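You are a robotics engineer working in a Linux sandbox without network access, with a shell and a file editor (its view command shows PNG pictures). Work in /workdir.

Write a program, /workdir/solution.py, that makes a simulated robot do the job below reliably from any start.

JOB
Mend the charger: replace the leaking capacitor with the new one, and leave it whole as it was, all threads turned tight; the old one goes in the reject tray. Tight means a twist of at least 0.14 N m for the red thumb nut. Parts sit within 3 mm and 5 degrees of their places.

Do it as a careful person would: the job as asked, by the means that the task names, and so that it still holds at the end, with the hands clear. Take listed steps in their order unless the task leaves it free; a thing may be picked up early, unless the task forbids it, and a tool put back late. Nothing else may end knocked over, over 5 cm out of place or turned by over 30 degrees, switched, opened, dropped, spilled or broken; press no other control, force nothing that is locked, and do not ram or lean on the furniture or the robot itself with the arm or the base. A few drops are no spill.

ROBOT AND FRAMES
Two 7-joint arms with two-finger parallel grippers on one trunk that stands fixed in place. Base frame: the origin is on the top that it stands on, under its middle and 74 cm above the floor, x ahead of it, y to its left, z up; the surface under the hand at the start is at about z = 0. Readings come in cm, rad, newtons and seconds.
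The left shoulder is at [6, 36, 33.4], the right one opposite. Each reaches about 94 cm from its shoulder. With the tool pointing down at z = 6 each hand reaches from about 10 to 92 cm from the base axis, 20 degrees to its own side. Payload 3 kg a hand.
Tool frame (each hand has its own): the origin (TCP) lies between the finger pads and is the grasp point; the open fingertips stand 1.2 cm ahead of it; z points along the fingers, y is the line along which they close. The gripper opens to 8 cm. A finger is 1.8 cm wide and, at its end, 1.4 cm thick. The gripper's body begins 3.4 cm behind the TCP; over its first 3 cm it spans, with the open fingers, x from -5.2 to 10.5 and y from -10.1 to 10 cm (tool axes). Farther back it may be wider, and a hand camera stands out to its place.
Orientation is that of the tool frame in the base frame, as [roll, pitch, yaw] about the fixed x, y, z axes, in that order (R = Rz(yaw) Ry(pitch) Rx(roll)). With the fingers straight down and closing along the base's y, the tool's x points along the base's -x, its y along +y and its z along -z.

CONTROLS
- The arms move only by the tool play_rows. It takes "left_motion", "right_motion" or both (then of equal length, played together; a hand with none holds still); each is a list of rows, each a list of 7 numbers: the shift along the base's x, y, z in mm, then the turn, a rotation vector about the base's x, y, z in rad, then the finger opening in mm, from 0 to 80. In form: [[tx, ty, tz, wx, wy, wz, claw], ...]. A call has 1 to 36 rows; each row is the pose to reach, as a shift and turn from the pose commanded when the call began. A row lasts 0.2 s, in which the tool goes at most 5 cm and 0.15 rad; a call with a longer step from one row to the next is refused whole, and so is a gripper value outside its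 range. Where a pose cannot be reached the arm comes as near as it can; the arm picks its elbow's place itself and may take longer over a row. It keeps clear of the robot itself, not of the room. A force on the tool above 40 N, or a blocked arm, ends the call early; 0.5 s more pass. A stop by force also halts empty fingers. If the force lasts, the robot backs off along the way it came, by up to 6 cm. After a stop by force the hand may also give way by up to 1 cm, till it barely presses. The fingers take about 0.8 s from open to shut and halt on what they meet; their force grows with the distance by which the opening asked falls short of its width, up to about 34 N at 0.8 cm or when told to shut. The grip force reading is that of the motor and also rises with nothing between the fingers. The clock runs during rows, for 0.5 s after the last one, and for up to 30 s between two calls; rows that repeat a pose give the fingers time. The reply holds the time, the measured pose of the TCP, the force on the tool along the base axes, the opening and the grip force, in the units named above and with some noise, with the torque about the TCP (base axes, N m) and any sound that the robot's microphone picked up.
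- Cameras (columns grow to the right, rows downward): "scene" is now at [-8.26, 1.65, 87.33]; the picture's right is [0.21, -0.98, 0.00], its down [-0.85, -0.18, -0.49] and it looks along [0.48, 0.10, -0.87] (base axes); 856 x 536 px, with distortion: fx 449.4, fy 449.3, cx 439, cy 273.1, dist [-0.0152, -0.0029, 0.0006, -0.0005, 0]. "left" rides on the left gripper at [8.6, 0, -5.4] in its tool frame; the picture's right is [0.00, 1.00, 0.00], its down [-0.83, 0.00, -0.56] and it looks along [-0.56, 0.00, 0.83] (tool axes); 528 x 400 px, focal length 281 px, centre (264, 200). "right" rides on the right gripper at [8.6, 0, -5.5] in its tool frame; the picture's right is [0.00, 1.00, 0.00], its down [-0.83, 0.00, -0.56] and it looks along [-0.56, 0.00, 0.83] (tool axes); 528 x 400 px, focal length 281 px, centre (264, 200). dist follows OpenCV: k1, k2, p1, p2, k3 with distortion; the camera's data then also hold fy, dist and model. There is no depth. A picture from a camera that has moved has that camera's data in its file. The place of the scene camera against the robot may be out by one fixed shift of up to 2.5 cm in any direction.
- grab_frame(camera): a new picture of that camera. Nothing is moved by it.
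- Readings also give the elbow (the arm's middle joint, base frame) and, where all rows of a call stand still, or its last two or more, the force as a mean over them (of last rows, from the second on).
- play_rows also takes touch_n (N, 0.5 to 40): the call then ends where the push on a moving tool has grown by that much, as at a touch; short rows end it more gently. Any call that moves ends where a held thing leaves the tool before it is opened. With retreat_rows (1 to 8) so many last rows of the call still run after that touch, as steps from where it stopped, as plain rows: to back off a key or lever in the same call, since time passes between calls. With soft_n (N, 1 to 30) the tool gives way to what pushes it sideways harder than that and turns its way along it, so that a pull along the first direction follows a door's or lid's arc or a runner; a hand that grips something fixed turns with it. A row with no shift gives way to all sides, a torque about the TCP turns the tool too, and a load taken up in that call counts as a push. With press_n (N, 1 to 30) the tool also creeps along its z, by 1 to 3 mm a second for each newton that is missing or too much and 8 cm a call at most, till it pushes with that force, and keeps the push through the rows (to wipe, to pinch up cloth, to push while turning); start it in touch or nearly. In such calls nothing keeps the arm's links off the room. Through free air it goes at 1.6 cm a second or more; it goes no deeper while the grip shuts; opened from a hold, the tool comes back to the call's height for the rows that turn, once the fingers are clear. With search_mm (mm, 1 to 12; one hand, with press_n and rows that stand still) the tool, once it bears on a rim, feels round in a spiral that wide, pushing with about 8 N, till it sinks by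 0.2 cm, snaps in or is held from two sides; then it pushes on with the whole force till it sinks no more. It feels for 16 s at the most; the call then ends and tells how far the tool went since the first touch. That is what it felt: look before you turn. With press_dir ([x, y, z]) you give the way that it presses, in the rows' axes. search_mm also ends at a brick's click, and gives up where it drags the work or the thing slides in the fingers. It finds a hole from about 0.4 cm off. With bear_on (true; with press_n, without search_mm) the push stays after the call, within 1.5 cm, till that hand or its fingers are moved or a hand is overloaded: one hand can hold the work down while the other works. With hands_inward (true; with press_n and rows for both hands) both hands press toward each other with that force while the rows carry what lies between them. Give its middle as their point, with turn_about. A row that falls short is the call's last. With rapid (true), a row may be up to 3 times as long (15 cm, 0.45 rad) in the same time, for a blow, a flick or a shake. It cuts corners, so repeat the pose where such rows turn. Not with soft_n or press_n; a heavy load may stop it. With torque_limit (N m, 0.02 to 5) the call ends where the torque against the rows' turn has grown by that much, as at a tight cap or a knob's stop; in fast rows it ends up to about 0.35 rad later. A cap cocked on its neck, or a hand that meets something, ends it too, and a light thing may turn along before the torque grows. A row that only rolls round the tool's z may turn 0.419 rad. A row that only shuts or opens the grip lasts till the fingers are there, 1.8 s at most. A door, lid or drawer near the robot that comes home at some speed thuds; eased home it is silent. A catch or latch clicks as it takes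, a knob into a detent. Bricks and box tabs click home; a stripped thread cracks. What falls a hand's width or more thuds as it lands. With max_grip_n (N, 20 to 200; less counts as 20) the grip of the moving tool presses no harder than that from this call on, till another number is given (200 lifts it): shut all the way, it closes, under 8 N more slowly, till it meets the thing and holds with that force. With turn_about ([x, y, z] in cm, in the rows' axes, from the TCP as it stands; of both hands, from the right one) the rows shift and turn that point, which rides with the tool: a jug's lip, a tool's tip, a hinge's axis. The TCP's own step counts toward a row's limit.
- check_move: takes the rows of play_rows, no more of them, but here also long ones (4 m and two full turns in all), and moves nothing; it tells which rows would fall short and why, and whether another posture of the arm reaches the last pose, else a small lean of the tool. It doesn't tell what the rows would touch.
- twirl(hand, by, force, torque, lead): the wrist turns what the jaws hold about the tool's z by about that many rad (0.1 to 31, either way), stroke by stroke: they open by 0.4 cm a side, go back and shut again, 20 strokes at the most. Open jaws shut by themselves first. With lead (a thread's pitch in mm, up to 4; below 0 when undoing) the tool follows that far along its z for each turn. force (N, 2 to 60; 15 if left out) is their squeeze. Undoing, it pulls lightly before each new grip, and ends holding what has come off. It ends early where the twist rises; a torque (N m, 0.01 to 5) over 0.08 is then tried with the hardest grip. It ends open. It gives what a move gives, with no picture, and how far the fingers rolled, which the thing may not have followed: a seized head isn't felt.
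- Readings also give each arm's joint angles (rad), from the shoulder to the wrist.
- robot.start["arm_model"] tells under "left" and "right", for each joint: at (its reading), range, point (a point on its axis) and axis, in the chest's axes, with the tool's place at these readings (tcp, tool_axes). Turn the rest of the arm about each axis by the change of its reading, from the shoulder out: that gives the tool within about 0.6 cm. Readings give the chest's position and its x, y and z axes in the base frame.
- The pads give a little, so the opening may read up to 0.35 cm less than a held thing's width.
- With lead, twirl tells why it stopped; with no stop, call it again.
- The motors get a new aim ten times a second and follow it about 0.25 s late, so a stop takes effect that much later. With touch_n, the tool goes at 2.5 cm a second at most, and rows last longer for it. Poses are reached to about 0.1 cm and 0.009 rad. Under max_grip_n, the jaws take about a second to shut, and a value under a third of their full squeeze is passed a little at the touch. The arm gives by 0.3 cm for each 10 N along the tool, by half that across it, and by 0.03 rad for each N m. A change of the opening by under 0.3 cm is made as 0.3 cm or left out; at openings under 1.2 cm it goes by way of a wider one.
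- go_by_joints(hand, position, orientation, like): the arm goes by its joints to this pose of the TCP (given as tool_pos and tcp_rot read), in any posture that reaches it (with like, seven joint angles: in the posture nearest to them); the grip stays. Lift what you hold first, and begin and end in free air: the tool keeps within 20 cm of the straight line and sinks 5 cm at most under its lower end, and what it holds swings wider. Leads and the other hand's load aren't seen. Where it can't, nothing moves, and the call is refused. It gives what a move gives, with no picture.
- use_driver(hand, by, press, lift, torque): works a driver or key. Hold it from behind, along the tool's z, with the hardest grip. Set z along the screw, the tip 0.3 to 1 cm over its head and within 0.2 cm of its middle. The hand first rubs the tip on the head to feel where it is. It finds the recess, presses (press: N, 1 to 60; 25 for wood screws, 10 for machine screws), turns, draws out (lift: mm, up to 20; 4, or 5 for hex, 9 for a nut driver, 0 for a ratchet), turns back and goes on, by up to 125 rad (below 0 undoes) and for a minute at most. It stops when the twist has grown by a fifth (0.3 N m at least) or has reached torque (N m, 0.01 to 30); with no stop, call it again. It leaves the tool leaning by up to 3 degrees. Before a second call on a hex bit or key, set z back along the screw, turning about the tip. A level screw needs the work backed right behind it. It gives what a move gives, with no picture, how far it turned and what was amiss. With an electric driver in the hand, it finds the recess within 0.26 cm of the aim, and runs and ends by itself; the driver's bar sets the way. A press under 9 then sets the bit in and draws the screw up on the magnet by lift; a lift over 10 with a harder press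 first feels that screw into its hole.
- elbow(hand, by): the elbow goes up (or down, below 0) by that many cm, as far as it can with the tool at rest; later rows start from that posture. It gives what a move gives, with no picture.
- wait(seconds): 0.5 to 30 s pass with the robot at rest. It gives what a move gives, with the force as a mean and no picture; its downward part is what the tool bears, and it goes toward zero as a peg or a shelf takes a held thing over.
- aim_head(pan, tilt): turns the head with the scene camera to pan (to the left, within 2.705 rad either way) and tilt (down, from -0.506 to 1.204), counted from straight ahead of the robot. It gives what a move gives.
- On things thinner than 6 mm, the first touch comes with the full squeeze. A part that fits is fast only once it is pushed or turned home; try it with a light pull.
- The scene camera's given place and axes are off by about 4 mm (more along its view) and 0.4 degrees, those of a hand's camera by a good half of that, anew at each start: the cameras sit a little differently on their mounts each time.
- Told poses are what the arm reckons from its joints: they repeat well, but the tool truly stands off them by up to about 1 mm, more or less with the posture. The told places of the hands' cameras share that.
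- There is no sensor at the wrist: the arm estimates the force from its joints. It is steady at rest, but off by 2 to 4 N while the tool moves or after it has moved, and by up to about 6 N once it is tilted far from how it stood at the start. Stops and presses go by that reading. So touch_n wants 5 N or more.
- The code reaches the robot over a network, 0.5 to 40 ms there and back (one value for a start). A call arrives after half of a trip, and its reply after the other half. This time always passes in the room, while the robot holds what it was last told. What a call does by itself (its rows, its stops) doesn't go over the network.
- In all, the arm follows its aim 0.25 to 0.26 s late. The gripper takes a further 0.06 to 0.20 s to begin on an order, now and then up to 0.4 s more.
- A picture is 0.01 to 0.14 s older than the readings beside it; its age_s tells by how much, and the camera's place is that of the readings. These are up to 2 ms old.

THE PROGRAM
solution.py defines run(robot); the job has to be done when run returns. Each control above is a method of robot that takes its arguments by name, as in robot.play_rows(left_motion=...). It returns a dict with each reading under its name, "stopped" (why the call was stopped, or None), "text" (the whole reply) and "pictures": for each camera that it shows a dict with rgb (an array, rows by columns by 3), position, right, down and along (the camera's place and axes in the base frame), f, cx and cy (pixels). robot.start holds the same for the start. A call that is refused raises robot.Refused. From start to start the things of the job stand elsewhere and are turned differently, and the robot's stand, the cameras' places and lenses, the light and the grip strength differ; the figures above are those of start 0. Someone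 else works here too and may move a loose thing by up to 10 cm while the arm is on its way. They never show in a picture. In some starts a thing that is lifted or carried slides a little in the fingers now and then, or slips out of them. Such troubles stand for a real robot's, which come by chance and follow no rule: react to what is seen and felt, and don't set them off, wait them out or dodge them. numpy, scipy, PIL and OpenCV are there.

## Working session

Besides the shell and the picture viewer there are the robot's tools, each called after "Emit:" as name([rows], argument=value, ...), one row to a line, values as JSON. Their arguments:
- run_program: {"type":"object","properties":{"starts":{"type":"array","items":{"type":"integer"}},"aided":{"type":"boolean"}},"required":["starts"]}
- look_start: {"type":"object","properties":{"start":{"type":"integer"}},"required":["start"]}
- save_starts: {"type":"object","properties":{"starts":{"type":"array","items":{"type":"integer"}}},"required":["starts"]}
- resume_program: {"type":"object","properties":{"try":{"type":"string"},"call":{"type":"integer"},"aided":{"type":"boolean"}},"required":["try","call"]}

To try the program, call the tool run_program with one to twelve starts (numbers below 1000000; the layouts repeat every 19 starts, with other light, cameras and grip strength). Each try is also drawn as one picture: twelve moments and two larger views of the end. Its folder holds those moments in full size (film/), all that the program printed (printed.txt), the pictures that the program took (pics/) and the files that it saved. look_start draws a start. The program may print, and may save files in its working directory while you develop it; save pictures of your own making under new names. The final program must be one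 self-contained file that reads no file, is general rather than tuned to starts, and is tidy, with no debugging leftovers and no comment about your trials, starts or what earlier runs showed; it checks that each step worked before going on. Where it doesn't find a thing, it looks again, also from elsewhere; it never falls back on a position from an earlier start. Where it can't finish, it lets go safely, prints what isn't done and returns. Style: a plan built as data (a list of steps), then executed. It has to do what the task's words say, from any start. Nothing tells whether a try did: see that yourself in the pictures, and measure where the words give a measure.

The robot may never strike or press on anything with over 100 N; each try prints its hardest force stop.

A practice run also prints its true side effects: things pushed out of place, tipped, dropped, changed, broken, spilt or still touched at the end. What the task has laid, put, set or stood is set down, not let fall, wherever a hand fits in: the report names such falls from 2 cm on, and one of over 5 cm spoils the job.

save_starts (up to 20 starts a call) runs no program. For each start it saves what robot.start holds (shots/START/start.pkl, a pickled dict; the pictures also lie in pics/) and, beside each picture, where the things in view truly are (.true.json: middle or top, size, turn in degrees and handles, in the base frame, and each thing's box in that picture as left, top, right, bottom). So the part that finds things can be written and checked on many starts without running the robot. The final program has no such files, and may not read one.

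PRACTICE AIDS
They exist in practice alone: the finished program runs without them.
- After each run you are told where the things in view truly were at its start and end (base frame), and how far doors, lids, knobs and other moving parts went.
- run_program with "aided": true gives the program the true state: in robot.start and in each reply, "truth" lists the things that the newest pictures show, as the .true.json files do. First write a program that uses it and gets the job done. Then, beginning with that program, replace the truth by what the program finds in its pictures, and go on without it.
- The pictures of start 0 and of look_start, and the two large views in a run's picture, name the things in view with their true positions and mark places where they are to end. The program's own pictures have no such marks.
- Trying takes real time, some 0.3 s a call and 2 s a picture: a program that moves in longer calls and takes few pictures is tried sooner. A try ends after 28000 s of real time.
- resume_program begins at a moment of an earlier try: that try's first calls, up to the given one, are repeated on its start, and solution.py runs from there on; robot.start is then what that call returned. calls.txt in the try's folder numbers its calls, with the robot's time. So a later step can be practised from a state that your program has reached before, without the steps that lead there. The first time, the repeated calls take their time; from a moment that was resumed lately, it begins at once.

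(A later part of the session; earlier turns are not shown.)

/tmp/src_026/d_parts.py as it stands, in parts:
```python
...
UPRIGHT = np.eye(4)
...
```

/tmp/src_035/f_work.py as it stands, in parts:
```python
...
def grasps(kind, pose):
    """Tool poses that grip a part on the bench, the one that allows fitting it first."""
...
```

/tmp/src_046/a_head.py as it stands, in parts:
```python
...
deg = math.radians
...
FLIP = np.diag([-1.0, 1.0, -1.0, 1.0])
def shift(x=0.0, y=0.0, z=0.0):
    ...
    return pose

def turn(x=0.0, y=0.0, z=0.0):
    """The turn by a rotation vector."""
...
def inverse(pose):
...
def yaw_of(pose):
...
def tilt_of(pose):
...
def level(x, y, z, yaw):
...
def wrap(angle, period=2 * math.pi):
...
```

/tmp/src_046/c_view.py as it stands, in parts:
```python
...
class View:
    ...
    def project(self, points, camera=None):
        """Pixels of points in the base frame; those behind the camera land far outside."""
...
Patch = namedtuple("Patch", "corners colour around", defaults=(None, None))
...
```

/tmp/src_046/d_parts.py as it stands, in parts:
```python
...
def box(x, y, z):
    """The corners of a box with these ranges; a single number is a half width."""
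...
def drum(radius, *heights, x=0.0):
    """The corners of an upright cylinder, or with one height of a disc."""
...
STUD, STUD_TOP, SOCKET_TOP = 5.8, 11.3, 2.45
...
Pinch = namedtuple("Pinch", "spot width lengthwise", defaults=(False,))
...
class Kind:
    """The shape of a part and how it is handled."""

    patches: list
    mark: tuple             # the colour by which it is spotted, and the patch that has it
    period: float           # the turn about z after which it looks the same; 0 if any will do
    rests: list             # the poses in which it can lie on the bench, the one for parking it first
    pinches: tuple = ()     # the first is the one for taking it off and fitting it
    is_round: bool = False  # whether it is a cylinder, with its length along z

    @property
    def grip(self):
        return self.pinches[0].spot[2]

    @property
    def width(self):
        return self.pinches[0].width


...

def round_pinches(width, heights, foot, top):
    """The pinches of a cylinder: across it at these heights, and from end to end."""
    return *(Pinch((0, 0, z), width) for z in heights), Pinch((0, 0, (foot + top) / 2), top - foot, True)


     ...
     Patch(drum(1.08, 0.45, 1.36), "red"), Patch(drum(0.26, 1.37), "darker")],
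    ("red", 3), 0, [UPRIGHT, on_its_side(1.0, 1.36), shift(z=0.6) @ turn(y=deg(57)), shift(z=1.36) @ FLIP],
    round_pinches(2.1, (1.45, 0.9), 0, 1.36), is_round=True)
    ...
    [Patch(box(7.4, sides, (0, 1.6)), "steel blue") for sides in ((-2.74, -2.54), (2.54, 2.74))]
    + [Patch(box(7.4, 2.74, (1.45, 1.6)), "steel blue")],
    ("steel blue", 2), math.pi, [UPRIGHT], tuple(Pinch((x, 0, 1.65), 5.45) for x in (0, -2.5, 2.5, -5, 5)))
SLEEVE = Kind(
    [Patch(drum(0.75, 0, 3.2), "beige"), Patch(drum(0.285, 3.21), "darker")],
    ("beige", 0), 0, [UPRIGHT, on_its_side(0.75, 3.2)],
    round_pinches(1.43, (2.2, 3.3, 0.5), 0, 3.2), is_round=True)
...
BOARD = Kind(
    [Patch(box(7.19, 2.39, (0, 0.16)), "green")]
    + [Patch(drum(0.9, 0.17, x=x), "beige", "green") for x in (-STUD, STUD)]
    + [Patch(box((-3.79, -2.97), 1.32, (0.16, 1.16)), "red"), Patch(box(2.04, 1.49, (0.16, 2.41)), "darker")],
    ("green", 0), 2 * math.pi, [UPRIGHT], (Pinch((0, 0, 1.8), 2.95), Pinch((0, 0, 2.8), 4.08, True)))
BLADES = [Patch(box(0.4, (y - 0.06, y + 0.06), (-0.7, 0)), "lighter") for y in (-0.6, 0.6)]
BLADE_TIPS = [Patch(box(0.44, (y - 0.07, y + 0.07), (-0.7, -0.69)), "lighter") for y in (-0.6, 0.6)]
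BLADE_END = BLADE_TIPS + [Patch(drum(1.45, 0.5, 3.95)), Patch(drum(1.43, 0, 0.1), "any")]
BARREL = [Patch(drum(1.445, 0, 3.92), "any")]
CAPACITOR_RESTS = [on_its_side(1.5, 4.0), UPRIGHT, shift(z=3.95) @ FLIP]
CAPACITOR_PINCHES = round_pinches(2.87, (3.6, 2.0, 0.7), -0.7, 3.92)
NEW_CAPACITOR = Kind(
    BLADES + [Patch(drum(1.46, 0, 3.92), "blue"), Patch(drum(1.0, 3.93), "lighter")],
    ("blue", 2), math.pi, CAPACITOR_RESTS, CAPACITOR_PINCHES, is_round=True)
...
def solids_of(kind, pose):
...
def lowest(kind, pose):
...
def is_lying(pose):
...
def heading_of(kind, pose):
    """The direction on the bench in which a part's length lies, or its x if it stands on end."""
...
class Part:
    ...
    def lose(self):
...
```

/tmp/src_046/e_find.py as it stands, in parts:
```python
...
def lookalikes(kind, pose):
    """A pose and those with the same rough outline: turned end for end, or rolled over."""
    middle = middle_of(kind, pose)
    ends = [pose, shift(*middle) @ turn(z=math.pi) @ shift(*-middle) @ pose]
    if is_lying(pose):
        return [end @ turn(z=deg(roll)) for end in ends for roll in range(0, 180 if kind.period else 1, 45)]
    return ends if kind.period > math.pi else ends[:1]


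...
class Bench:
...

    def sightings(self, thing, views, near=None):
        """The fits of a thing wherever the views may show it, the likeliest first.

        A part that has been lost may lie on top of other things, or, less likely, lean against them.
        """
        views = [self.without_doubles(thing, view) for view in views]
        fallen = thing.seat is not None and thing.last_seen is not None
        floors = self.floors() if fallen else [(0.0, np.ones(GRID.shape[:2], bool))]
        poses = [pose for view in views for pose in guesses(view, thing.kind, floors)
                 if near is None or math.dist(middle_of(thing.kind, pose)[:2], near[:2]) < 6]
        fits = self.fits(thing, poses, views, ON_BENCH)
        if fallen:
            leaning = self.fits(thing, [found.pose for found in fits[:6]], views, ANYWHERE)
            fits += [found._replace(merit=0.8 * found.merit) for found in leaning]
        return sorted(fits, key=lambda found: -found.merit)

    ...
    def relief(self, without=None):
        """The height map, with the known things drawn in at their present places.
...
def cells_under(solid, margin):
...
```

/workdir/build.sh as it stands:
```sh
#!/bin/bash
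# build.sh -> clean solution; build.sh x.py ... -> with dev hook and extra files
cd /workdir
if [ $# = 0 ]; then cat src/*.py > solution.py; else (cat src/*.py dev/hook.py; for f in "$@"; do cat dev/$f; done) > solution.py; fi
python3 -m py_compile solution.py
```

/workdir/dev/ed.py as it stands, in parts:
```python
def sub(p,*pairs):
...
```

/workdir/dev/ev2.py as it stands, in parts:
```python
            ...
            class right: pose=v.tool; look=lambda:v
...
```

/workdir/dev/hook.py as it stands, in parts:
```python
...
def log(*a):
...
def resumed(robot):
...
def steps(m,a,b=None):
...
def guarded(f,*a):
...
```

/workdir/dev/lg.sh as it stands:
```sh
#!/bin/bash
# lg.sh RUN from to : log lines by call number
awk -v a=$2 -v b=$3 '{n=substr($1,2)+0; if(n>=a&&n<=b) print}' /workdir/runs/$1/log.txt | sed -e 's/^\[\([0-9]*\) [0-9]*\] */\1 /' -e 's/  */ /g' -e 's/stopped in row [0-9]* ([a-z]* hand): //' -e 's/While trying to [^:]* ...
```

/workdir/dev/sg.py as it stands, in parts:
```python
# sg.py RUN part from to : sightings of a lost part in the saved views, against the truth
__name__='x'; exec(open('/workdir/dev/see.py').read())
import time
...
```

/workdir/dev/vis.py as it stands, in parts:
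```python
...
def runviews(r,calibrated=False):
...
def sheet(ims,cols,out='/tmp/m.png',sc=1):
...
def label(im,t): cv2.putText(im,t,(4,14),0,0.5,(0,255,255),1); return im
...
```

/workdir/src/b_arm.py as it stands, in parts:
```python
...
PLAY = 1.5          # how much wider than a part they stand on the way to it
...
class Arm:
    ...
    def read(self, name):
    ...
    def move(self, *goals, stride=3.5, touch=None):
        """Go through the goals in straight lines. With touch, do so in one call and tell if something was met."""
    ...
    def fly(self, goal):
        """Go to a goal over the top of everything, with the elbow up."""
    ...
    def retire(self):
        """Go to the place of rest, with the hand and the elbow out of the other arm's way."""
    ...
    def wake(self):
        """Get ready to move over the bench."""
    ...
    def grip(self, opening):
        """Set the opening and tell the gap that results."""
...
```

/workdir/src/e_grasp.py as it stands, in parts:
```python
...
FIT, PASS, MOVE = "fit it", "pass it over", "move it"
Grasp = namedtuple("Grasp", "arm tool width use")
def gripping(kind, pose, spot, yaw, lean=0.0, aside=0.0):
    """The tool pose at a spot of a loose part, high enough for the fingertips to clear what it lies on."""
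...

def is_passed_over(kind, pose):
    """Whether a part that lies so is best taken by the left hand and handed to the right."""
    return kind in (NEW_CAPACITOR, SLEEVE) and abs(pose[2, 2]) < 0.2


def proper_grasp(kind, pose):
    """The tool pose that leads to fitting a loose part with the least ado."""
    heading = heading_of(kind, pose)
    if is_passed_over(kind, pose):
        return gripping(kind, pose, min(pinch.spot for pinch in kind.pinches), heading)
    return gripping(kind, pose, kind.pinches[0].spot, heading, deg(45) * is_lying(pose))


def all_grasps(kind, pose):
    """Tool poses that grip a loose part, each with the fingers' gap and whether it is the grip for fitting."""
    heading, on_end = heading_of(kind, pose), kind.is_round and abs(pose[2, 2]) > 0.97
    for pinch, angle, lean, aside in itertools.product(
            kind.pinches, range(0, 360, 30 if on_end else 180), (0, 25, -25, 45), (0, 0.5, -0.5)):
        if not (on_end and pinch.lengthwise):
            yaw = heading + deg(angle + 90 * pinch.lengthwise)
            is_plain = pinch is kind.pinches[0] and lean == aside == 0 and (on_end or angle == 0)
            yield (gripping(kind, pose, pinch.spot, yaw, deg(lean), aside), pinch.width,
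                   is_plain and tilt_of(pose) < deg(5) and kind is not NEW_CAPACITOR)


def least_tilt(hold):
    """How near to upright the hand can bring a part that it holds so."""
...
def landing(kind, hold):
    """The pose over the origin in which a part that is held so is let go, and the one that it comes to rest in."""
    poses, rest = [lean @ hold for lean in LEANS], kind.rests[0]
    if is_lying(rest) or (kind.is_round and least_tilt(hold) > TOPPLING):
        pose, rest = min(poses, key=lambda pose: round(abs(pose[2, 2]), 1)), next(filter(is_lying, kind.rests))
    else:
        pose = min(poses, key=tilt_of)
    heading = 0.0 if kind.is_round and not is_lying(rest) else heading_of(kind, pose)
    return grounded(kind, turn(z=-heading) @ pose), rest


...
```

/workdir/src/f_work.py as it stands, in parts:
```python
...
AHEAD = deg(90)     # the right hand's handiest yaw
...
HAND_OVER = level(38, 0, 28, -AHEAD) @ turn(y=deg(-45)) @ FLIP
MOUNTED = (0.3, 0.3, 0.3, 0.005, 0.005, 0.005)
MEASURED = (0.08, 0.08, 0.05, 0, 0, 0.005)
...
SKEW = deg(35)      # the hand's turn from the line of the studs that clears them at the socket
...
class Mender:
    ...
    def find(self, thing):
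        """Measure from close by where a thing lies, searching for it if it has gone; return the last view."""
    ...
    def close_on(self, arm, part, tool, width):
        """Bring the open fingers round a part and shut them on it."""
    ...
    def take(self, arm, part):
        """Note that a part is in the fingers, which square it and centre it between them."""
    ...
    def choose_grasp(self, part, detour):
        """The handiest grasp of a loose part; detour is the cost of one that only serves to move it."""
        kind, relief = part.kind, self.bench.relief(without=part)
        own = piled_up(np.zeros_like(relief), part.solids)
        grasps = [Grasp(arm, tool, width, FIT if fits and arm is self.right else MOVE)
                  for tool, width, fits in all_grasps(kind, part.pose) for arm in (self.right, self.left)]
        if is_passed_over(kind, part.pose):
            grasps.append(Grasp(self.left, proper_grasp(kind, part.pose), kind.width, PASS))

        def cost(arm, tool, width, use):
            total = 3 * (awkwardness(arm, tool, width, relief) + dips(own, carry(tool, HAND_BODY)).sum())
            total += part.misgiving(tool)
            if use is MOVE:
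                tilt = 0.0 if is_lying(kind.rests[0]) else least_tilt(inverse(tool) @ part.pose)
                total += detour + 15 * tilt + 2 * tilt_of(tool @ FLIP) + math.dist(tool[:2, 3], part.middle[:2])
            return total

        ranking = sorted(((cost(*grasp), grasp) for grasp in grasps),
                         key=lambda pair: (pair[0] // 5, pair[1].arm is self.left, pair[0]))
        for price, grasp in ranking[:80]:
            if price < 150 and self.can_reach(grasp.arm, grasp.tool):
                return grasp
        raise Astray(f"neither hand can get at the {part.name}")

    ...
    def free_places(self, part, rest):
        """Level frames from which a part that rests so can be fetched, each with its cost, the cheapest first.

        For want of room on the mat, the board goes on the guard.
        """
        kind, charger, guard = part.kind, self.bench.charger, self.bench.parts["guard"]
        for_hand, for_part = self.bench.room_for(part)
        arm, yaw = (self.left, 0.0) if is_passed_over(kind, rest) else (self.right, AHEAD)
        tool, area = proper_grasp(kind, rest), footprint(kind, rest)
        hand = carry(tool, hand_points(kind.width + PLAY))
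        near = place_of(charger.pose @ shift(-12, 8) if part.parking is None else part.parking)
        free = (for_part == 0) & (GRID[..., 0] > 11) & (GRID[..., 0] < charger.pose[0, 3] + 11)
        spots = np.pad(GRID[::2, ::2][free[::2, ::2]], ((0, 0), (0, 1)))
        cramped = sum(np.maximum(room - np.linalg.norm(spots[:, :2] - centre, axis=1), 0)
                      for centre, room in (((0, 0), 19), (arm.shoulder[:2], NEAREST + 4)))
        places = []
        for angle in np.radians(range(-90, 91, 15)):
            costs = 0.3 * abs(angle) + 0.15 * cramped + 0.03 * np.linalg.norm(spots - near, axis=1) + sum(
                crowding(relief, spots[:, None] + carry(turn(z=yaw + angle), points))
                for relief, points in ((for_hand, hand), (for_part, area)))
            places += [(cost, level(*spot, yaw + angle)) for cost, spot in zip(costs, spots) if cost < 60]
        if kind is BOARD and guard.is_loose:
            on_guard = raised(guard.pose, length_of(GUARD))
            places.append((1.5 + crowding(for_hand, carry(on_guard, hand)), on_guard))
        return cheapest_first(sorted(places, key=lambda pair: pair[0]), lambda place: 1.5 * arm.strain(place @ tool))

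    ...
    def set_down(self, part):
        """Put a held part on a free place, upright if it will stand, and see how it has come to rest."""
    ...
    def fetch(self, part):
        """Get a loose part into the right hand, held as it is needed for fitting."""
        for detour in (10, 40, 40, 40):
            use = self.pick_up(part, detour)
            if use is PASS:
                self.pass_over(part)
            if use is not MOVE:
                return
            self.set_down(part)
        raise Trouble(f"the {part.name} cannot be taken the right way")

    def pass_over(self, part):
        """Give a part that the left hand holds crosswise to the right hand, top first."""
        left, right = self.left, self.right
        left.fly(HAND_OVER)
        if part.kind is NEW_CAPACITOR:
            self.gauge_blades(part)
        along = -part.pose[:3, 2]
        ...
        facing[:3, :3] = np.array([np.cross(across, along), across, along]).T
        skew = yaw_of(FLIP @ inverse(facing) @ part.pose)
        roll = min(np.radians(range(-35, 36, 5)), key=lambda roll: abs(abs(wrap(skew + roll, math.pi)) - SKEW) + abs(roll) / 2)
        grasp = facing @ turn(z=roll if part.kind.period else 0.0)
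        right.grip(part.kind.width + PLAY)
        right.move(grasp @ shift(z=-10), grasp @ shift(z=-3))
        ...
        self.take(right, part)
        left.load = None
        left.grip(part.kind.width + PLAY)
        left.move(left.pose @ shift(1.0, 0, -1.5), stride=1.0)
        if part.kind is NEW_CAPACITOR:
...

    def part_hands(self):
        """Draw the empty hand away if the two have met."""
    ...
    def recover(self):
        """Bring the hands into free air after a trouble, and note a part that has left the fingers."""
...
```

View /tmp/m.png

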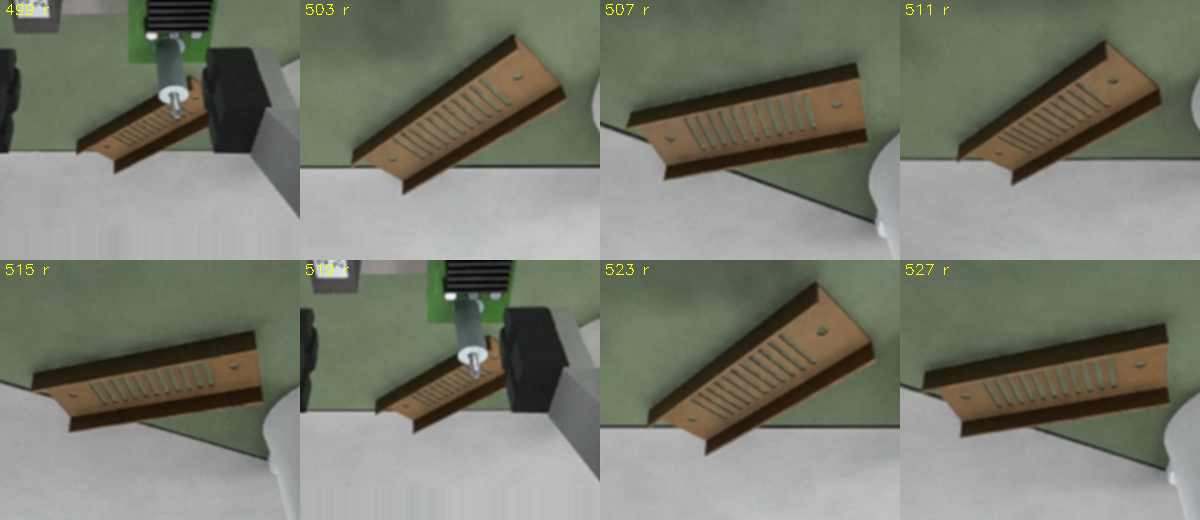

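```bash
cd /workdir && cp -r src /tmp/src_047 && cat > /tmp/e4.py <<'EOF'
exec(open('/workdir/dev/ed.py').read())
sub('src/d_parts.py',
('''    is_round: bool = False  # whether it is a cylinder, with its length along z
''','''    is_round: bool = False  # whether it is a cylinder, with its length along z
    upturned: tuple = ()    # the pinches of a flat part that lies upside down, the one at its end first
'''),
('''def round_pinches(''','''def upside_down(height):
    return shift(z=height) @ turn(x=math.pi)


def round_pinches('''),
('''shift(z=0.6) @ turn(y=deg(57)), shift(z=1.36) @ FLIP],''','''shift(z=0.6) @ turn(y=deg(57)), upside_down(1.36)],'''),
('''UPRIGHT, shift(z=3.95) @ FLIP]''','''UPRIGHT, upside_down(3.95)]'''),
('''    + [Patch(box(7.4, 2.74, (1.45, 1.6)), "steel blue")],
    ("steel blue", 2), math.pi, [UPRIGHT], tuple(Pinch((x, 0, 1.65), 5.45) for x in (0, -2.5, 2.5, -5, 5)))
''','''    + [Patch(box(7.4, 2.74, (1.45, 1.6)), "steel blue")],
    ("steel blue", 2), math.pi, [UPRIGHT, upside_down(1.6)],
    tuple(Pinch((x, 0, 1.65), 5.45) for x in (0, -2.5, 2.5, -5, 5)),
    upturned=tuple(Pinch((x, 0, 0.8), 5.45) for x in (5.5, 0, -5.5)))
'''),
('''    ("green", 0), 2 * math.pi, [UPRIGHT], (Pinch((0, 0, 1.8), 2.95), Pinch((0, 0, 2.8), 4.08, True)))
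''','''    ("green", 0), 2 * math.pi,
    [UPRIGHT, *(shift(z=2.22) @ turn(x=deg(roll)) for roll in (111, -111)), upside_down(2.41)],
    (Pinch((0, 0, 1.8), 2.95), Pinch((0, 0, 2.8), 4.08, True)),
    upturned=tuple(Pinch((x, 0, 0.1), 4.75) for x in (5.0, 0, -5.0)))
'''))
EOF
python3 /tmp/e4.py; ./build.sh full.py; python3 dev/sg.py 045_start60 guard 499 530 | cut -c1-170; dev/lg.sh 045_start64 424 450 | head -5; python3 dev/sg.py 045_start64 guard 426 445 | cut -c1-170;  python3 dev/sg.py 043_start58 guard 364 385 | cut -c1-170
```

```text
499 r [([22.5, 39.6, 0.8], 180)] s0.54 m32 t180 h45 [22.6 39.5  0.8] | s0.48 m23 t0 h45  n2 0.2s
503 r [([22.5, 39.6, 0.8], 180)] s0.76 m90 t180 h45 [22.6 39.5  0.8] | s0.49 m44 t0 h43  n2 0.2s
     pair s0.70 m129 t180 h45 [22.6 39.5  0.8] | s0.81 m129 t176 h45  | s0.67 m120 t180 h45  | s0.54 m81 t0 h44 
507 r [([22.5, 39.6, 0.8], 180)] s0.78 m106 t180 h45 [22.6 39.5  0.8] | s0.50 m48 t0 h45  n2 0.2s
     pair s0.78 m196 t180 h45 [22.6 39.5  0.8] | s0.77 m196 t180 h45  | s0.83 m174 t175 h45  | s0.83 m174 t175 h45 
511 r [([22.5, 39.6, 0.8], 180)] s0.75 m84 t180 h45 [22.5 39.4  0.8] | s0.79 m72 t176 h45  | s0.45 m35 t0 h45  n3 0.2s
     pair s0.77 m190 t180 h45 [22.6 39.5  0.8] | s0.77 m189 t180 h45  | s0.79 m159 t176 h45  | s0.79 m159 t176 h45 
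515 r [([22.5, 39.6, 0.8], 180)] s0.78 m101 t180 h45 [22.6 39.5  0.8] | s0.88 m96 t178 h45  | s0.59 m61 t0 h45  n3 0.2s
     pair s0.76 m180 t180 h45 [22.6 39.5  0.8] | s0.76 m180 t180 h45  | s0.83 m165 t177 h45  | s0.82 m164 t177 h45 
519 r [([22.5, 39.6, 0.8], 180)] s0.73 m42 t177 h45 [22.7 39.4  0.7] | s0.55 m34 t180 h45  | s0.43 m18 t0 h45  n3 0.2s
     pair s0.72 m141 t180 h45 [22.6 39.5  0.8] | s0.72 m139 t180 h45  | s0.83 m139 t177 h45  | s0.83 m138 t177 h45 
523 r [([22.5, 39.6, 0.8], 180)] s0.81 m106 t180 h45 [22.7 39.5  0.8] | s0.52 m54 t0 h45  n2 0.2s
     pair s0.71 m139 t180 h45 [22.7 39.5  0.8] | s0.70 m137 t180 h45  | s0.55 m89 t0 h44  | s0.50 m72 t0 h44 
527 r [([22.5, 39.6, 0.8], 180)] s0.78 m109 t180 h45 [22.6 39.5  0.8] | s0.50 m50 t0 h45  n2 0.2s
     pair s0.82 m228 t180 h45 [22.6 39.5  0.8] | s0.81 m224 t180 h45  | s0.86 m194 t177 h45  | s0.85 m192 t177 h45 
424 take hold[ 0.01 -0. 1.65] rot[-0. 0. 0.] gap5.46
425 play_rows z13.49 F [-0.2, 0.9, -0.7] gap 4.55 the held thing left the tool 
425 *** the guard slipped out of the fingers.
430 find charger [35.83 15.13 5.6 ] yaw89.7 err[-0.07 0.13 -0. ] true -90.0/0
442 examine guard at [19. 18. 1.] s0.98/m309/t0/z-0.0 s0.97/m308/t0/z-0.0 s0.97/m245/t1/z-0.2 n4 0s [19.28 19.85 0.8 ] yaw89.9 err[-0.02 0.05 -0. ] true -90.0/0
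430 r [([19.3, 19.8, 0.8], 0)] s0.97 m122 t0 h90 [19.3 19.9  0.8] | s0.95 m96 t0 h90  | s0.82 m90 t180 h90  | s0.89 m81 t176 h88  n4 0.1s
434 r [([19.3, 19.8, 0.8], 0)] s0.86 m170 t0 h90 [19.2 18.1  0.8] | s0.85 m133 t1 h90  | s0.65 m77 t180 h90  n3 0.2s
     pair s0.97 m342 t0 h90 [19.3 19.9  0.8] | s0.97 m341 t0 h90  | s0.98 m275 t0 h90  | s0.98 m275 t0 h90 
438 r [([19.3, 19.8, 0.8], 0)] s0.96 m162 t0 h90 [19.3 19.8  0.8] | s0.60 m73 t180 h90  n2 0.2s
     pair s0.95 m292 t0 h90 [19.2 19.9  0.6] | s0.95 m292 t0 h90  | s0.80 m286 t0 h90  | s0.80 m284 t0 h90 
442 r [([19.3, 19.8, 0.8], 0)] s0.97 m145 t0 h90 [19.3 19.9  0.8] | s0.86 m124 t180 h90  | s0.98 m116 t1 h90  | s0.81 m96 t179 h90  n4 0.1s
     pair s0.98 m309 t0 h90 [19.3 19.9  0.8] | s0.97 m308 t0 h90  | s0.97 m245 t1 h90  | s0.97 m245 t0 h90 
368 r [([29.4, -15.1, 0.8], 0)]  n0 0.0s
371 r [([29.4, -15.1, 0.8], 0)] s0.99 m214 t0 h89 [ 29.5 -15.2   0.8] | s0.90 m149 t180 h89  n2 0.2s
     pair s0.99 m214 t0 h89 [ 29.5 -15.2   0.8] | s0.90 m149 t180 h89 
374 r [([29.4, -15.1, 0.8], 0)] s0.98 m144 t1 h89 [ 29.5 -15.1   0.6] | s0.73 m124 t0 h89  | s0.60 m72 t180 h89  n3 0.2s
     pair s0.98 m390 t0 h89 [ 29.5 -15.2   0.8] | s0.98 m390 t0 h89  | s0.75 m219 t180 h89  | s0.60 m155 t180 h89 
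378 r [([29.4, -15.1, 0.8], 0)] s0.85 m126 t0 h89 [ 29.5 -15.2   0.8] | s0.86 m102 t2 h89  | s0.40 m32 t180 h86  n3 0.2s
     pair s0.92 m306 t0 h89 [ 29.5 -15.2   0.8] | s0.92 m245 t2 h89  | s0.65 m190 t0 h89  | s0.67 m138 t175 h89 
382 r [([29.4, -15.1, 0.8], 0)] s0.76 m258 t0 h89 [ 29.4 -18.3   0.8] | s0.84 m238 t0 h89  | s0.73 m130 t180 h89  | s0.76 m111 t180 h89  n4 0.2s
     pair s0.92 m468 t0 h89 [ 29.5 -15.2   0.8] | s0.95 m387 t1 h89  | s0.69 m316 t0 h89  | s0.73 m281 t1 h89 
```

```bash
cd /workdir && cat > /tmp/e5.py <<'EOF'
exec(open('/workdir/dev/ed.py').read())
sub('src/e_find.py',
('''    if is_lying(pose):
        return [end @''','''    if kind.is_round and is_lying(pose):
        return [end @'''))
sub('src/e_grasp.py',
('''def is_passed_over(kind, pose):
    """Whether a part that lies so is best taken by the left hand and handed to the right."""
    return kind in (NEW_CAPACITOR, SLEEVE) and abs(pose[2, 2]) < 0.2
''','''def is_upturned(kind, pose):
    return not kind.is_round and pose[2, 2] < -0.7


def pinches_of(kind, pose):
    return kind.upturned if is_upturned(kind, pose) else kind.pinches


def is_passed_over(kind, pose):
    """Whether a part that lies so is best taken by the left hand and handed to the right."""
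    return is_upturned(kind, pose) or (kind in (NEW_CAPACITOR, SLEEVE) and abs(pose[2, 2]) < 0.2)
'''),
('''    heading = heading_of(kind, pose)
    if is_passed_over(kind, pose):
        return gripping(kind, pose, min(pinch.spot for pinch in kind.pinches), heading)
    return gripping(kind, pose, kind.pinches[0].spot, heading, deg(45) * is_lying(pose))
''','''    heading, spots = heading_of(kind, pose), [pinch.spot for pinch in pinches_of(kind, pose)]
    if kind.is_round and is_passed_over(kind, pose):
        return gripping(kind, pose, min(spots), heading)
    return gripping(kind, pose, spots[0], heading, deg(45) * (pose[2, 2] < 0.7))
'''),
('''            kind.pinches, range(0, 360''','''            pinches_of(kind, pose), range(0, 360'''),
('''    else:
        pose = min(poses, key=tilt_of)
''','''    elif least_tilt(hold) > deg(100):
        pose, rest = max(poses, key=tilt_of), kind.rests[-1]
    else:
        pose = min(poses, key=tilt_of)
'''))
sub('src/f_work.py',
('''            grasps.append(Grasp(self.left, proper_grasp(kind, part.pose), kind.width, PASS))
''','''            grasps += [Grasp(self.left, proper_grasp(kind, pose), pinches_of(kind, pose)[0].width, PASS)
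                       for pose in (part.pose, part.pose @ turn(z=math.pi))]
'''),
('''        if kind is BOARD and guard.is_loose:
''','''        if kind is BOARD and guard.is_loose and max(tilt_of(rest), tilt_of(guard.pose)) < deg(3):
'''),
('''            if use is not MOVE:
                return
''','''            if use is FIT or (use is PASS and part.kind.is_round):
                return
'''),
('''        skew = yaw_of(FLIP @ inverse(facing) @ part.pose)
        roll = min(np.radians(range(-35, 36, 5)), key=lambda roll: abs(abs(wrap(skew + roll, math.pi)) - SKEW) + abs(roll) / 2)
        grasp = facing @ turn(z=roll if part.kind.period else 0.0)
''','''        skew = yaw_of(FLIP @ inverse(facing) @ part.pose)
        rolls = np.radians(range(-35, 36, 5) if part.kind is NEW_CAPACITOR else [0])
        grasp = facing @ turn(z=min(rolls, key=lambda roll: abs(abs(wrap(skew + roll, math.pi)) - SKEW) + abs(roll) / 2))
'''),
('''        left.grip(part.kind.width + PLAY)
''','''        left.grip(left.gap + PLAY)
'''))
EOF
python3 /tmp/e5.py; cat dev/res.py; grep -n "STEP 1[3-7]" runs/047_start83/log.txt runs/047_start81/log.txt | cut -c1-100; cat dev/state.py | head -20
cat > dev/flip.py <<'EOF'

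def lay_upturned(m,name,end):
    p=m.bench.parts[name]; L,R=m.left,m.right
    m.fetch(p)
    rest=p.kind.rests[-1]; hold=inverse(proper_grasp(p.kind,rest@turn(z=end)))@rest; w=p.kind.upturned[0].width
    P=HAND_OVER@hold; R.retire(); L.wake(); L.grip(w+PLAY); L.fly(HAND_OVER@shift(z=-9))
    G=P@inverse(p.offset); log('  G',G[:3].round(2).tolist()); R.move(G@shift(z=-10),G); log('  j',R.read('joint angles'))
    m.close_on(L,p,HAND_OVER,w); m.take(L,p); R.load=None; R.grip(R.gap+PLAY); m.part_hands()
    m.set_down(p); p.lose(); L.retire()
def test(robot):
    m,S=resumed(robot)
    name='board' if S['step']==13 else 'guard'
    lay_upturned(m,name,0.0)
    steps(m,S['step'],S['step']+1); m.find(m.bench.charger)
def run(robot): guarded(test,robot)
EOF
```

```text
def _res(robot):
    m,S=resumed(robot); m.recover(); steps(m,S['step'],S['last'] and S['last']+1)
def run(robot): guarded(_res,robot)
runs/047_start83/log.txt:83:[320 744] STEP 13 put the board back j [ 1.1  0.4  0.  -1.1]
runs/047_start83/log.txt:93:[345 773] STEP 14 put the second sleeve back j [ 1.1  0.4 -0.  -0.5]
runs/047_start83/log.txt:103:[372 804] STEP 15 put the first sleeve back j [ 1.1  0.5  0.  -0.4]
runs/047_start83/log.txt:113:[398 836] STEP 16 put the guard back j [ 1.   0.3  0.  -0.5]
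runs/047_start83/log.txt:123:[425 863] STEP 17 turn the second thumb nut tight j [ 1.   0.4  0.1 -0.
runs/047_start81/log.txt:87:[330 721] STEP 13 put the board back j [0.7 0.4 0.5 0.6]
runs/047_start81/log.txt:97:[355 752] STEP 14 put the second sleeve back j [ 0.6  0.4  0.6 -0. ]
runs/047_start81/log.txt:107:[383 782] STEP 15 put the first sleeve back j [0.7 0.5 0.6 0. ]
runs/047_start81/log.txt:118:[411 812] STEP 16 put the guard back j [ 0.6  0.2  0.6 -0.2]
runs/047_start81/log.txt:128:[438 841] STEP 17 turn the second thumb nut tight j [ 0.6  0.4  0.6 -0.
# state.py RUN:CALL:STEP[:LAST[:lost part]] ... -> dev/st.py with the states embedded (state of the last picture up to that call, or of the step's start)
import sys,pickle,base64,zlib,glob,re
out=[]
for a in sys.argv[1:]:
    r,call,step,last,lost=(a.split(':')+['',''])[:5]; r='/workdir/runs/'+r; call=int(call)
    S=max((s for s in(pickle.load(open(f,'rb')) for f in sorted(glob.glob(r+'/s[0-9]*.pkl'))) if s['call']<=call),key=lambda s:s['call'])
    for f in sorted(glob.glob(r+'/v*.pkl')):
        d=pickle.load(open(f,'rb'))
        if S['call']<d['call']<=call: S['state']={**d['state'],'heights':S['state']['heights']}
    t=[l for l in open(r+'/calls.txt') if re.match(r'\s*%d\b'%call,l)][0]; print(a,t.strip()[:100])
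    S.update(call=call,step=int(step),last=int(last) if last else None,lost=lost.replace('_',' '),t=float(re.search(r'([0-9.]+) ?s',t).group(1))); out.append(S)
open('/workdir/dev/st.py','w').write('STATE=%r\n'%base64.b64encode(zlib.compress(pickle.dumps(out))))
```

```bash
cd /workdir && python3 - <<'EOF'
s=open('dev/flip.py').read()
s=s.replace("    name='board'","    if S['step']==12: m.recover(); return steps(m,12,13)\n    name='board'")
open('dev/flip.py','w').write(s)
EOF
python3 dev/state.py 047_start83:320:13 047_start81:411:16 047_start76:384:12:12:new_capacitor && ./build.sh st.py flip.py
```

```text
047_start83:320:13 320 744.5 s play_rows
047_start81:411:16 411 811.8 s play_rows
047_start76:384:12:12:new_capacitor 384 786.4 s play_rows
```

Emit:
resume_program(try="runs/047_start83", call=320, aided=true)

```text
start 83: the program ran to its end; ended at 1026 s after 195 calls; force stops 0; side effects: none; picture: runs/048_start83/film.png
truly, at the start (base frame, cm): regulator board middle [32.8, 15.0, 7.9], turned -90.0 degrees; slotted guard middle [32.8, 15.0, 9.5], turned -90.0 degrees; new capacitor middle [18.4, 9.8, 1.5], turned 77.0 degrees; red thumb nut middle [32.8, 20.8, 10.9], turned -90.0 degrees; red thumb nut middle [32.8, 9.2, 10.9], turned -90.0 degrees; leaking capacitor middle [32.8, 15.0, 4.2], turned -90.0 degrees; reject tray top [40.2, -3.4, 0.4], turned 89.0 degrees; charger leaflet middle [59.1, 11.1, 13.3], turned -85.0 degrees; reject tray middle [40.2, -3.4, 1.4], turned -91.0 degrees; charger middle [36.0, 15.0, 5.6], turned -90.0 degrees; red plug middle [36.3, -26.2, 0.7], turned -20.0 degrees
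truly, at the end (base frame, cm): regulator board middle [16.8, -17.0, 1.3], turned -180.0 degrees; spacer sleeve middle [11.9, 13.9, 1.6], turned -105.0 degrees; spacer sleeve middle [20.0, 22.9, 1.6], turned -60.0 degrees; slotted guard middle [20.0, -3.1, 0.8], turned -90.0 degrees; new capacitor middle [32.8, 14.9, 4.2], turned 90.0 degrees; red thumb nut middle [34.0, -12.9, 0.7], turned 130.0 degrees; red thumb nut middle [17.0, 17.1, 0.7], turned 86.0 degrees; leaking capacitor middle [39.5, -3.6, 1.9], turned -72.0 degrees; reject tray top [40.2, -3.4, 0.4], turned 89.0 degrees; charger middle [36.0, 15.0, 5.6], turned -90.0 degrees; capacitor holder middle [30.5, 0.4, 0.6], turned -102.0 degrees; reject tray middle [40.2, -3.4, 1.4], turned -91.0 degrees; charger leaflet middle [59.1, 11.1, 13.3], turned -85.0 degrees; yellow plug middle [32.6, -23.4, 0.7], turned -20.0 degrees; black plug middle [28.7, -24.2, 0.7], turned -20.0 degrees; red plug middle [36.3, -26.2, 0.7], turned -20.0 degrees
396 While trying to put the board back: the fingers missed the board.
415 While trying to put the board back: the fingers missed the board.
435 While trying to put the board back: the fingers missed the board.
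455 While trying to put the board back: the fingers missed the board.
474 While trying to put the board back: the fingers missed the board.
503 While trying to put the board back: the fingers missed the board.
503 gave up
```

```bash
cd /workdir && dev/lg.sh 048_start83 320 440 190; cat > /tmp/z.py <<'EOF'
__name__='x'; exec(open('/workdir/dev/see.py').read())
r,name,a,z=sys.argv[1],sys.argv[2].replace('_',' '),int(sys.argv[3]),int(sys.argv[4])
ims=[]
for v in runviews('runs/'+r,True):
    if not a<=v.d['call']<=z: continue
    ts=[t for t in v.d['truth'] or [] if t['name']==name and 'centre' in t]
    if not ts: continue
    c=v.project(np.array(ts[0]['centre']))
    ims.append(label(cv2.getRectSubPix(cv2.resize(v.rgb[...,::-1].copy(),None,fx=1.5,fy=1.5),(300,260),tuple((1.5*c).tolist())),'%d %s'%(v.d['call'],v.d['side'][0])))
sheet(ims[:8],4)
EOF
cp /tmp/z.py dev/tz.py; python3 dev/tz.py 048_start83 regulator_board 360 396
```

```text
324 find board [20.05 -2.87 2.8 ] yaw90.1 err[ 0.05 0.13 -0.1 ] true -90.0/0
325 choose_grasp right fit it w3.0 [20.1 -2.9 3.4] yaw90 lean-0 awk0.0
329 confirm board d[-0.03 0.02 0. ] dyaw-0.0 s0.90
332 take hold[ 0.01 -0. 1.83] rot[-0. -0.3 -0. ] gap2.95
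344 G [[0.0, -1.0, -0.0, 38.0], [-0.01, -0.0, 1.0, -1.73], [-1.0, -0.0, -0.01, 23.02]]
345 j [ 0.66 0.08 -0.22 2.7 2. 1.43 -2.8 ]
348 take hold[ 3.6 -0. 3.46] rot[-166.5 -0. -68.4] gap4.77
356 choose_place [ 22. -17. 2.3] yaw-0 lean45 tilt180 rest180
360 play_rows z2.47 F [0.1, -0.1, 0.6] gap 4.77 TOUCH 
363 set_down board s0.96 [ 16.83 -16.98 1.21] yaw0.3 tilt180.0 err[ 0.03 0.02 -0.09] true -180.0/180
369 STEP 13 put the board back j [-0.6 -0.6 -0. -0. ]
375 find charger [36.06 15.14 5.6 ] yaw90.0 err[ 0.06 0.14 -0. ] true -90.0/0
387 examine board at [ 17. -17. 3.] s0.71/m160/t1/z2.2 s0.60/m97/t180/z0.0 s0.60/m97/t180/z0.0 n17 1s [ 16.87 -16.9 3.49] yaw0.4 tilt0.9 err[0.07 0.1 2.19] true -180.0/180
387 find board [ 16.87 -16.9 3.49] yaw0.4 tilt0.9 err[0.07 0.1 2.19] true -180.0/180
388 choose_grasp right move it w4.1 [ 16.9 -16.9 5.1] yaw90 lean25 awk0.0
392 confirm board d[-0.01 0. 0. ] dyaw-0.0 s0.59
396 *** the fingers missed the board.
399 elbow z18.01 F [-0.4, 0.4, 0.0] gap 5.56 right hand OOR: row 1 
402 find charger [36.06 15.1 5.6 ] yaw90.1 err[ 0.06 0.1 -0. ] true -90.0/0
406 find board [ 16.83 -16.95 3.49] yaw0.3 tilt0.9 err[0.03 0.05 2.19] true -180.0/180
407 choose_grasp right move it w3.0 [ 16.8 -17. 4.1] yaw0 lean45 awk0.0
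411 confirm board d[0.04 0.02 0. ] dyaw-0.0 s0.59
415 *** the fingers missed the board.
420 find charger [36.04 15.07 5.6 ] yaw90.0 err[ 0.04 0.07 -0. ] true -90.0/0
424 find board [ 16.88 -16.87 3.49] yaw0.3 tilt0.9 err[0.08 0.13 2.19] true -180.0/180
425 choose_grasp right move it w4.1 [ 16.9 -16.9 5.1] yaw90 lean45 awk0.0
429 confirm board d[-0.02 -0.05 0. ] dyaw-0.1 s0.49
435 *** the fingers missed the board.
438 elbow z18.02 F [-0.4, -0.6, -0.5] gap 5.56 right hand OOR: row 1 
```

View /tmp/m.png

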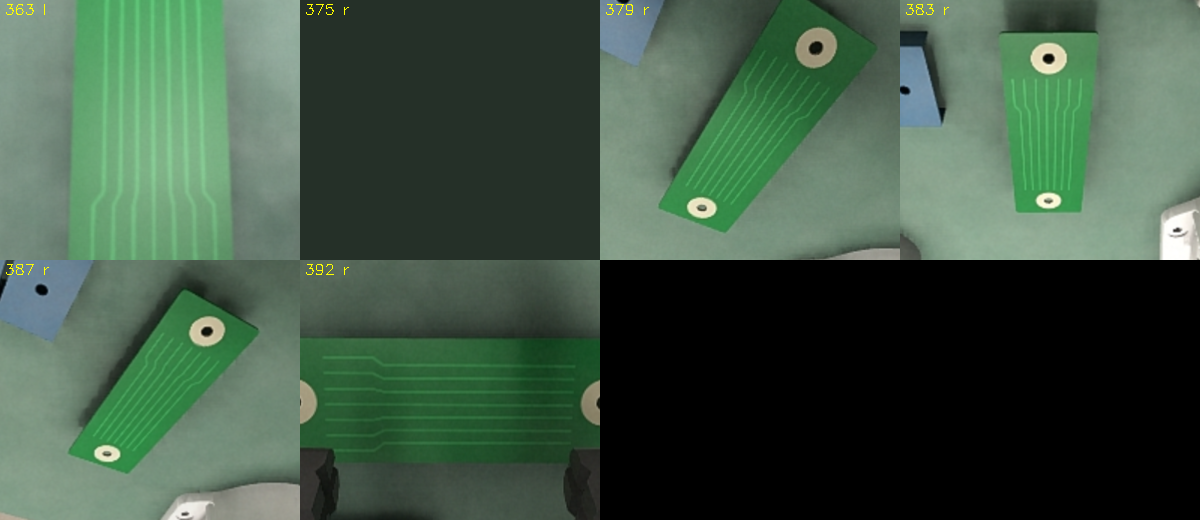

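```bash
cd /workdir && cat > /tmp/e6.py <<'EOF'
exec(open('/workdir/dev/ed.py').read())
sub('src/d_parts.py',
('''    [Patch(box(7.19, 2.39, (0, 0.16)), "green")]
    + [Patch(drum(0.9, 0.17, x=x), "beige", "green") for x in (-STUD, STUD)]
    + [Patch(box((-3.79, -2.97), 1.32, (0.16, 1.16)), "red"), Patch(box(2.04, 1.49, (0.16, 2.41)), "darker")],
    ("green", 0),''','''    [*pads(-0.01), Patch(box(7.19, 2.39, (0, 0.16)), "green"), *pads(0.17),
     Patch(box((-3.79, -2.97), 1.32, (0.16, 1.16)), "red"), Patch(box(2.04, 1.49, (0.16, 2.41)), "darker")],
    ("green", 2),'''),
('''def round_pinches(''','''def pads(z):
    return [Patch(drum(0.9, z, x=x), "beige", "green") for x in (-STUD, STUD)]


def round_pinches('''))
sub('src/e_find.py',
('''            fits += [found._replace(merit=0.8 * found.merit) for found in leaning]
''','''            fits += [found._replace(merit=0.8 * found.merit) for found in leaning if self.bears(thing, found.pose)]
'''),
('''    def sightings(self''','''    def bears(self, thing, pose):
        """Whether there is anything under a thing in this pose for it to lie on."""
        under = cells_under(np.vstack(solids_of(thing.kind, pose)), margin=1)
        return lowest(thing.kind, pose) < self.relief(without=thing)[under].max(initial=0) + 0.6

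    def sightings(self'''))
sub('src/f_work.py',
('''MOUNTED = (''','''TURN_OVER = level(36, 0, 35, -AHEAD) @ turn(y=deg(-67.5)) @ FLIP
MOUNTED = ('''),
('''        """Give a part that the left hand holds crosswise to the right hand, top first."""
        left, right = self.left, self.right
        left.fly(HAND_OVER)
''','''        """Give a part that the left hand holds crosswise or upside down to the right hand, top first."""
        left, right = self.left, self.right
        left.fly(HAND_OVER if part.kind.is_round else TURN_OVER)
'''))
EOF
python3 /tmp/e6.py; sed -i 's/HAND_OVER/TURN_OVER/g' dev/flip.py; ./build.sh full.py; python3 dev/sg.py 048_start83 board 376 430 | cut -c1-170
```

```text
379 r [([16.8, -17.0, 1.3], 180)] s0.51 m58 t180 h-180 [ 19.  -16.9   1.2] | s0.55 m57 t131 h-0  | s0.51 m56 t180 h0  | s0.51 m46 t179 h-0  n10 0.7s
383 r [([16.8, -17.0, 1.3], 180)] s0.47 m38 t180 h0 [ 19.  -16.9   1.2] | s0.47 m38 t180 h-180  | s0.47 m31 t179 h0  | s0.47 m31 t179 h-180  n9 0.7s
     pair s0.49 m95 t180 h0 [ 19.1 -16.9   1.2] | s0.49 m95 t180 h-180  | s0.49 m94 t180 h0  | s0.49 m93 t180 h-180 
387 r [([16.8, -17.0, 1.3], 180)] s0.64 m69 t10 h0 [ 16.2 -17.6   2. ] | s0.56 m59 t10 h180  | s0.58 m47 t126 h0  | s0.47 m41 t180 h0  n11 0.8s
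     pair s0.46 m76 t180 h0 [ 19.  -16.9   1.2] | s0.46 m76 t180 h-180  | s0.46 m76 t180 h-180  | s0.46 m76 t180 h0 
392 r [([16.8, -17.0, 1.3], 180)] s0.99 m177 t180 h0 [ 16.9 -16.9   1.2] | s0.99 m176 t180 h-180  | s0.98 m141 t180 h0  | s0.98 m140 t180 h-180  n10 0.6s
     pair s0.95 m289 t180 h-180 [ 16.9 -16.9   1.2] | s0.95 m288 t180 h0  | s0.96 m234 t180 h-180  | s0.95 m231 t180 h0 
402 r [([16.8, -17.0, 1.3], 180)]  n0 0.0s
     pair s0.99 m177 t180 h0 [ 16.9 -16.9   1.2] | s0.99 m176 t180 h-180  | s0.98 m141 t180 h0  | s0.98 m140 t180 h-180 
406 r [([16.8, -17.0, 1.3], 180)] s0.49 m46 t180 h0 [ 19.  -16.9   1.2] | s0.49 m46 t180 h-180  | s0.48 m36 t179 h-180  | s0.48 m36 t179 h0  n8 0.7s
     pair s0.49 m46 t180 h0 [ 19.  -16.9   1.2] | s0.49 m46 t180 h-180  | s0.48 m36 t179 h-180  | s0.48 m36 t179 h0 
411 r [([16.8, -17.0, 1.3], 180)] s1.00 m166 t180 h0 [ 16.9 -16.9   1.2] | s1.00 m166 t180 h-180  | s0.99 m131 t179 h0  | s0.99 m131 t179 h-180  n6 0.4s
     pair s0.96 m280 t180 h-180 [ 16.9 -16.9   1.2] | s0.96 m278 t180 h0  | s0.98 m231 t179 h-180  | s0.98 m230 t179 h0 
420 r [([16.8, -17.0, 1.3], 180)]  n0 0.0s
     pair s1.00 m166 t180 h0 [ 16.9 -16.9   1.2] | s1.00 m166 t180 h-180  | s0.99 m131 t179 h0  | s0.99 m131 t179 h-180 
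424 r [([16.8, -17.0, 1.3], 180)] s0.48 m44 t180 h0 [ 19.1 -16.9   1.2] | s0.48 m44 t180 h-180  | s0.48 m36 t180 h-180  | s0.48 m36 t180 h0  n8 0.7s
     pair s0.48 m44 t180 h0 [ 19.1 -16.9   1.2] | s0.48 m44 t180 h-180  | s0.48 m36 t180 h-180  | s0.48 m36 t180 h0 
429 r [([16.8, -17.0, 1.3], 180)] s0.97 m112 t180 h0 [ 16.9 -16.9   1.2] | s0.97 m112 t180 h-180  | s0.96 m89 t179 h0  | s0.96 m89 t179 h-180  n6 0.3s
     pair s0.98 m240 t180 h0 [ 16.8 -16.9   1.2] | s0.98 m240 t180 h-180  | s0.97 m186 t179 h0  | s0.97 m186 t179 h-180 
```

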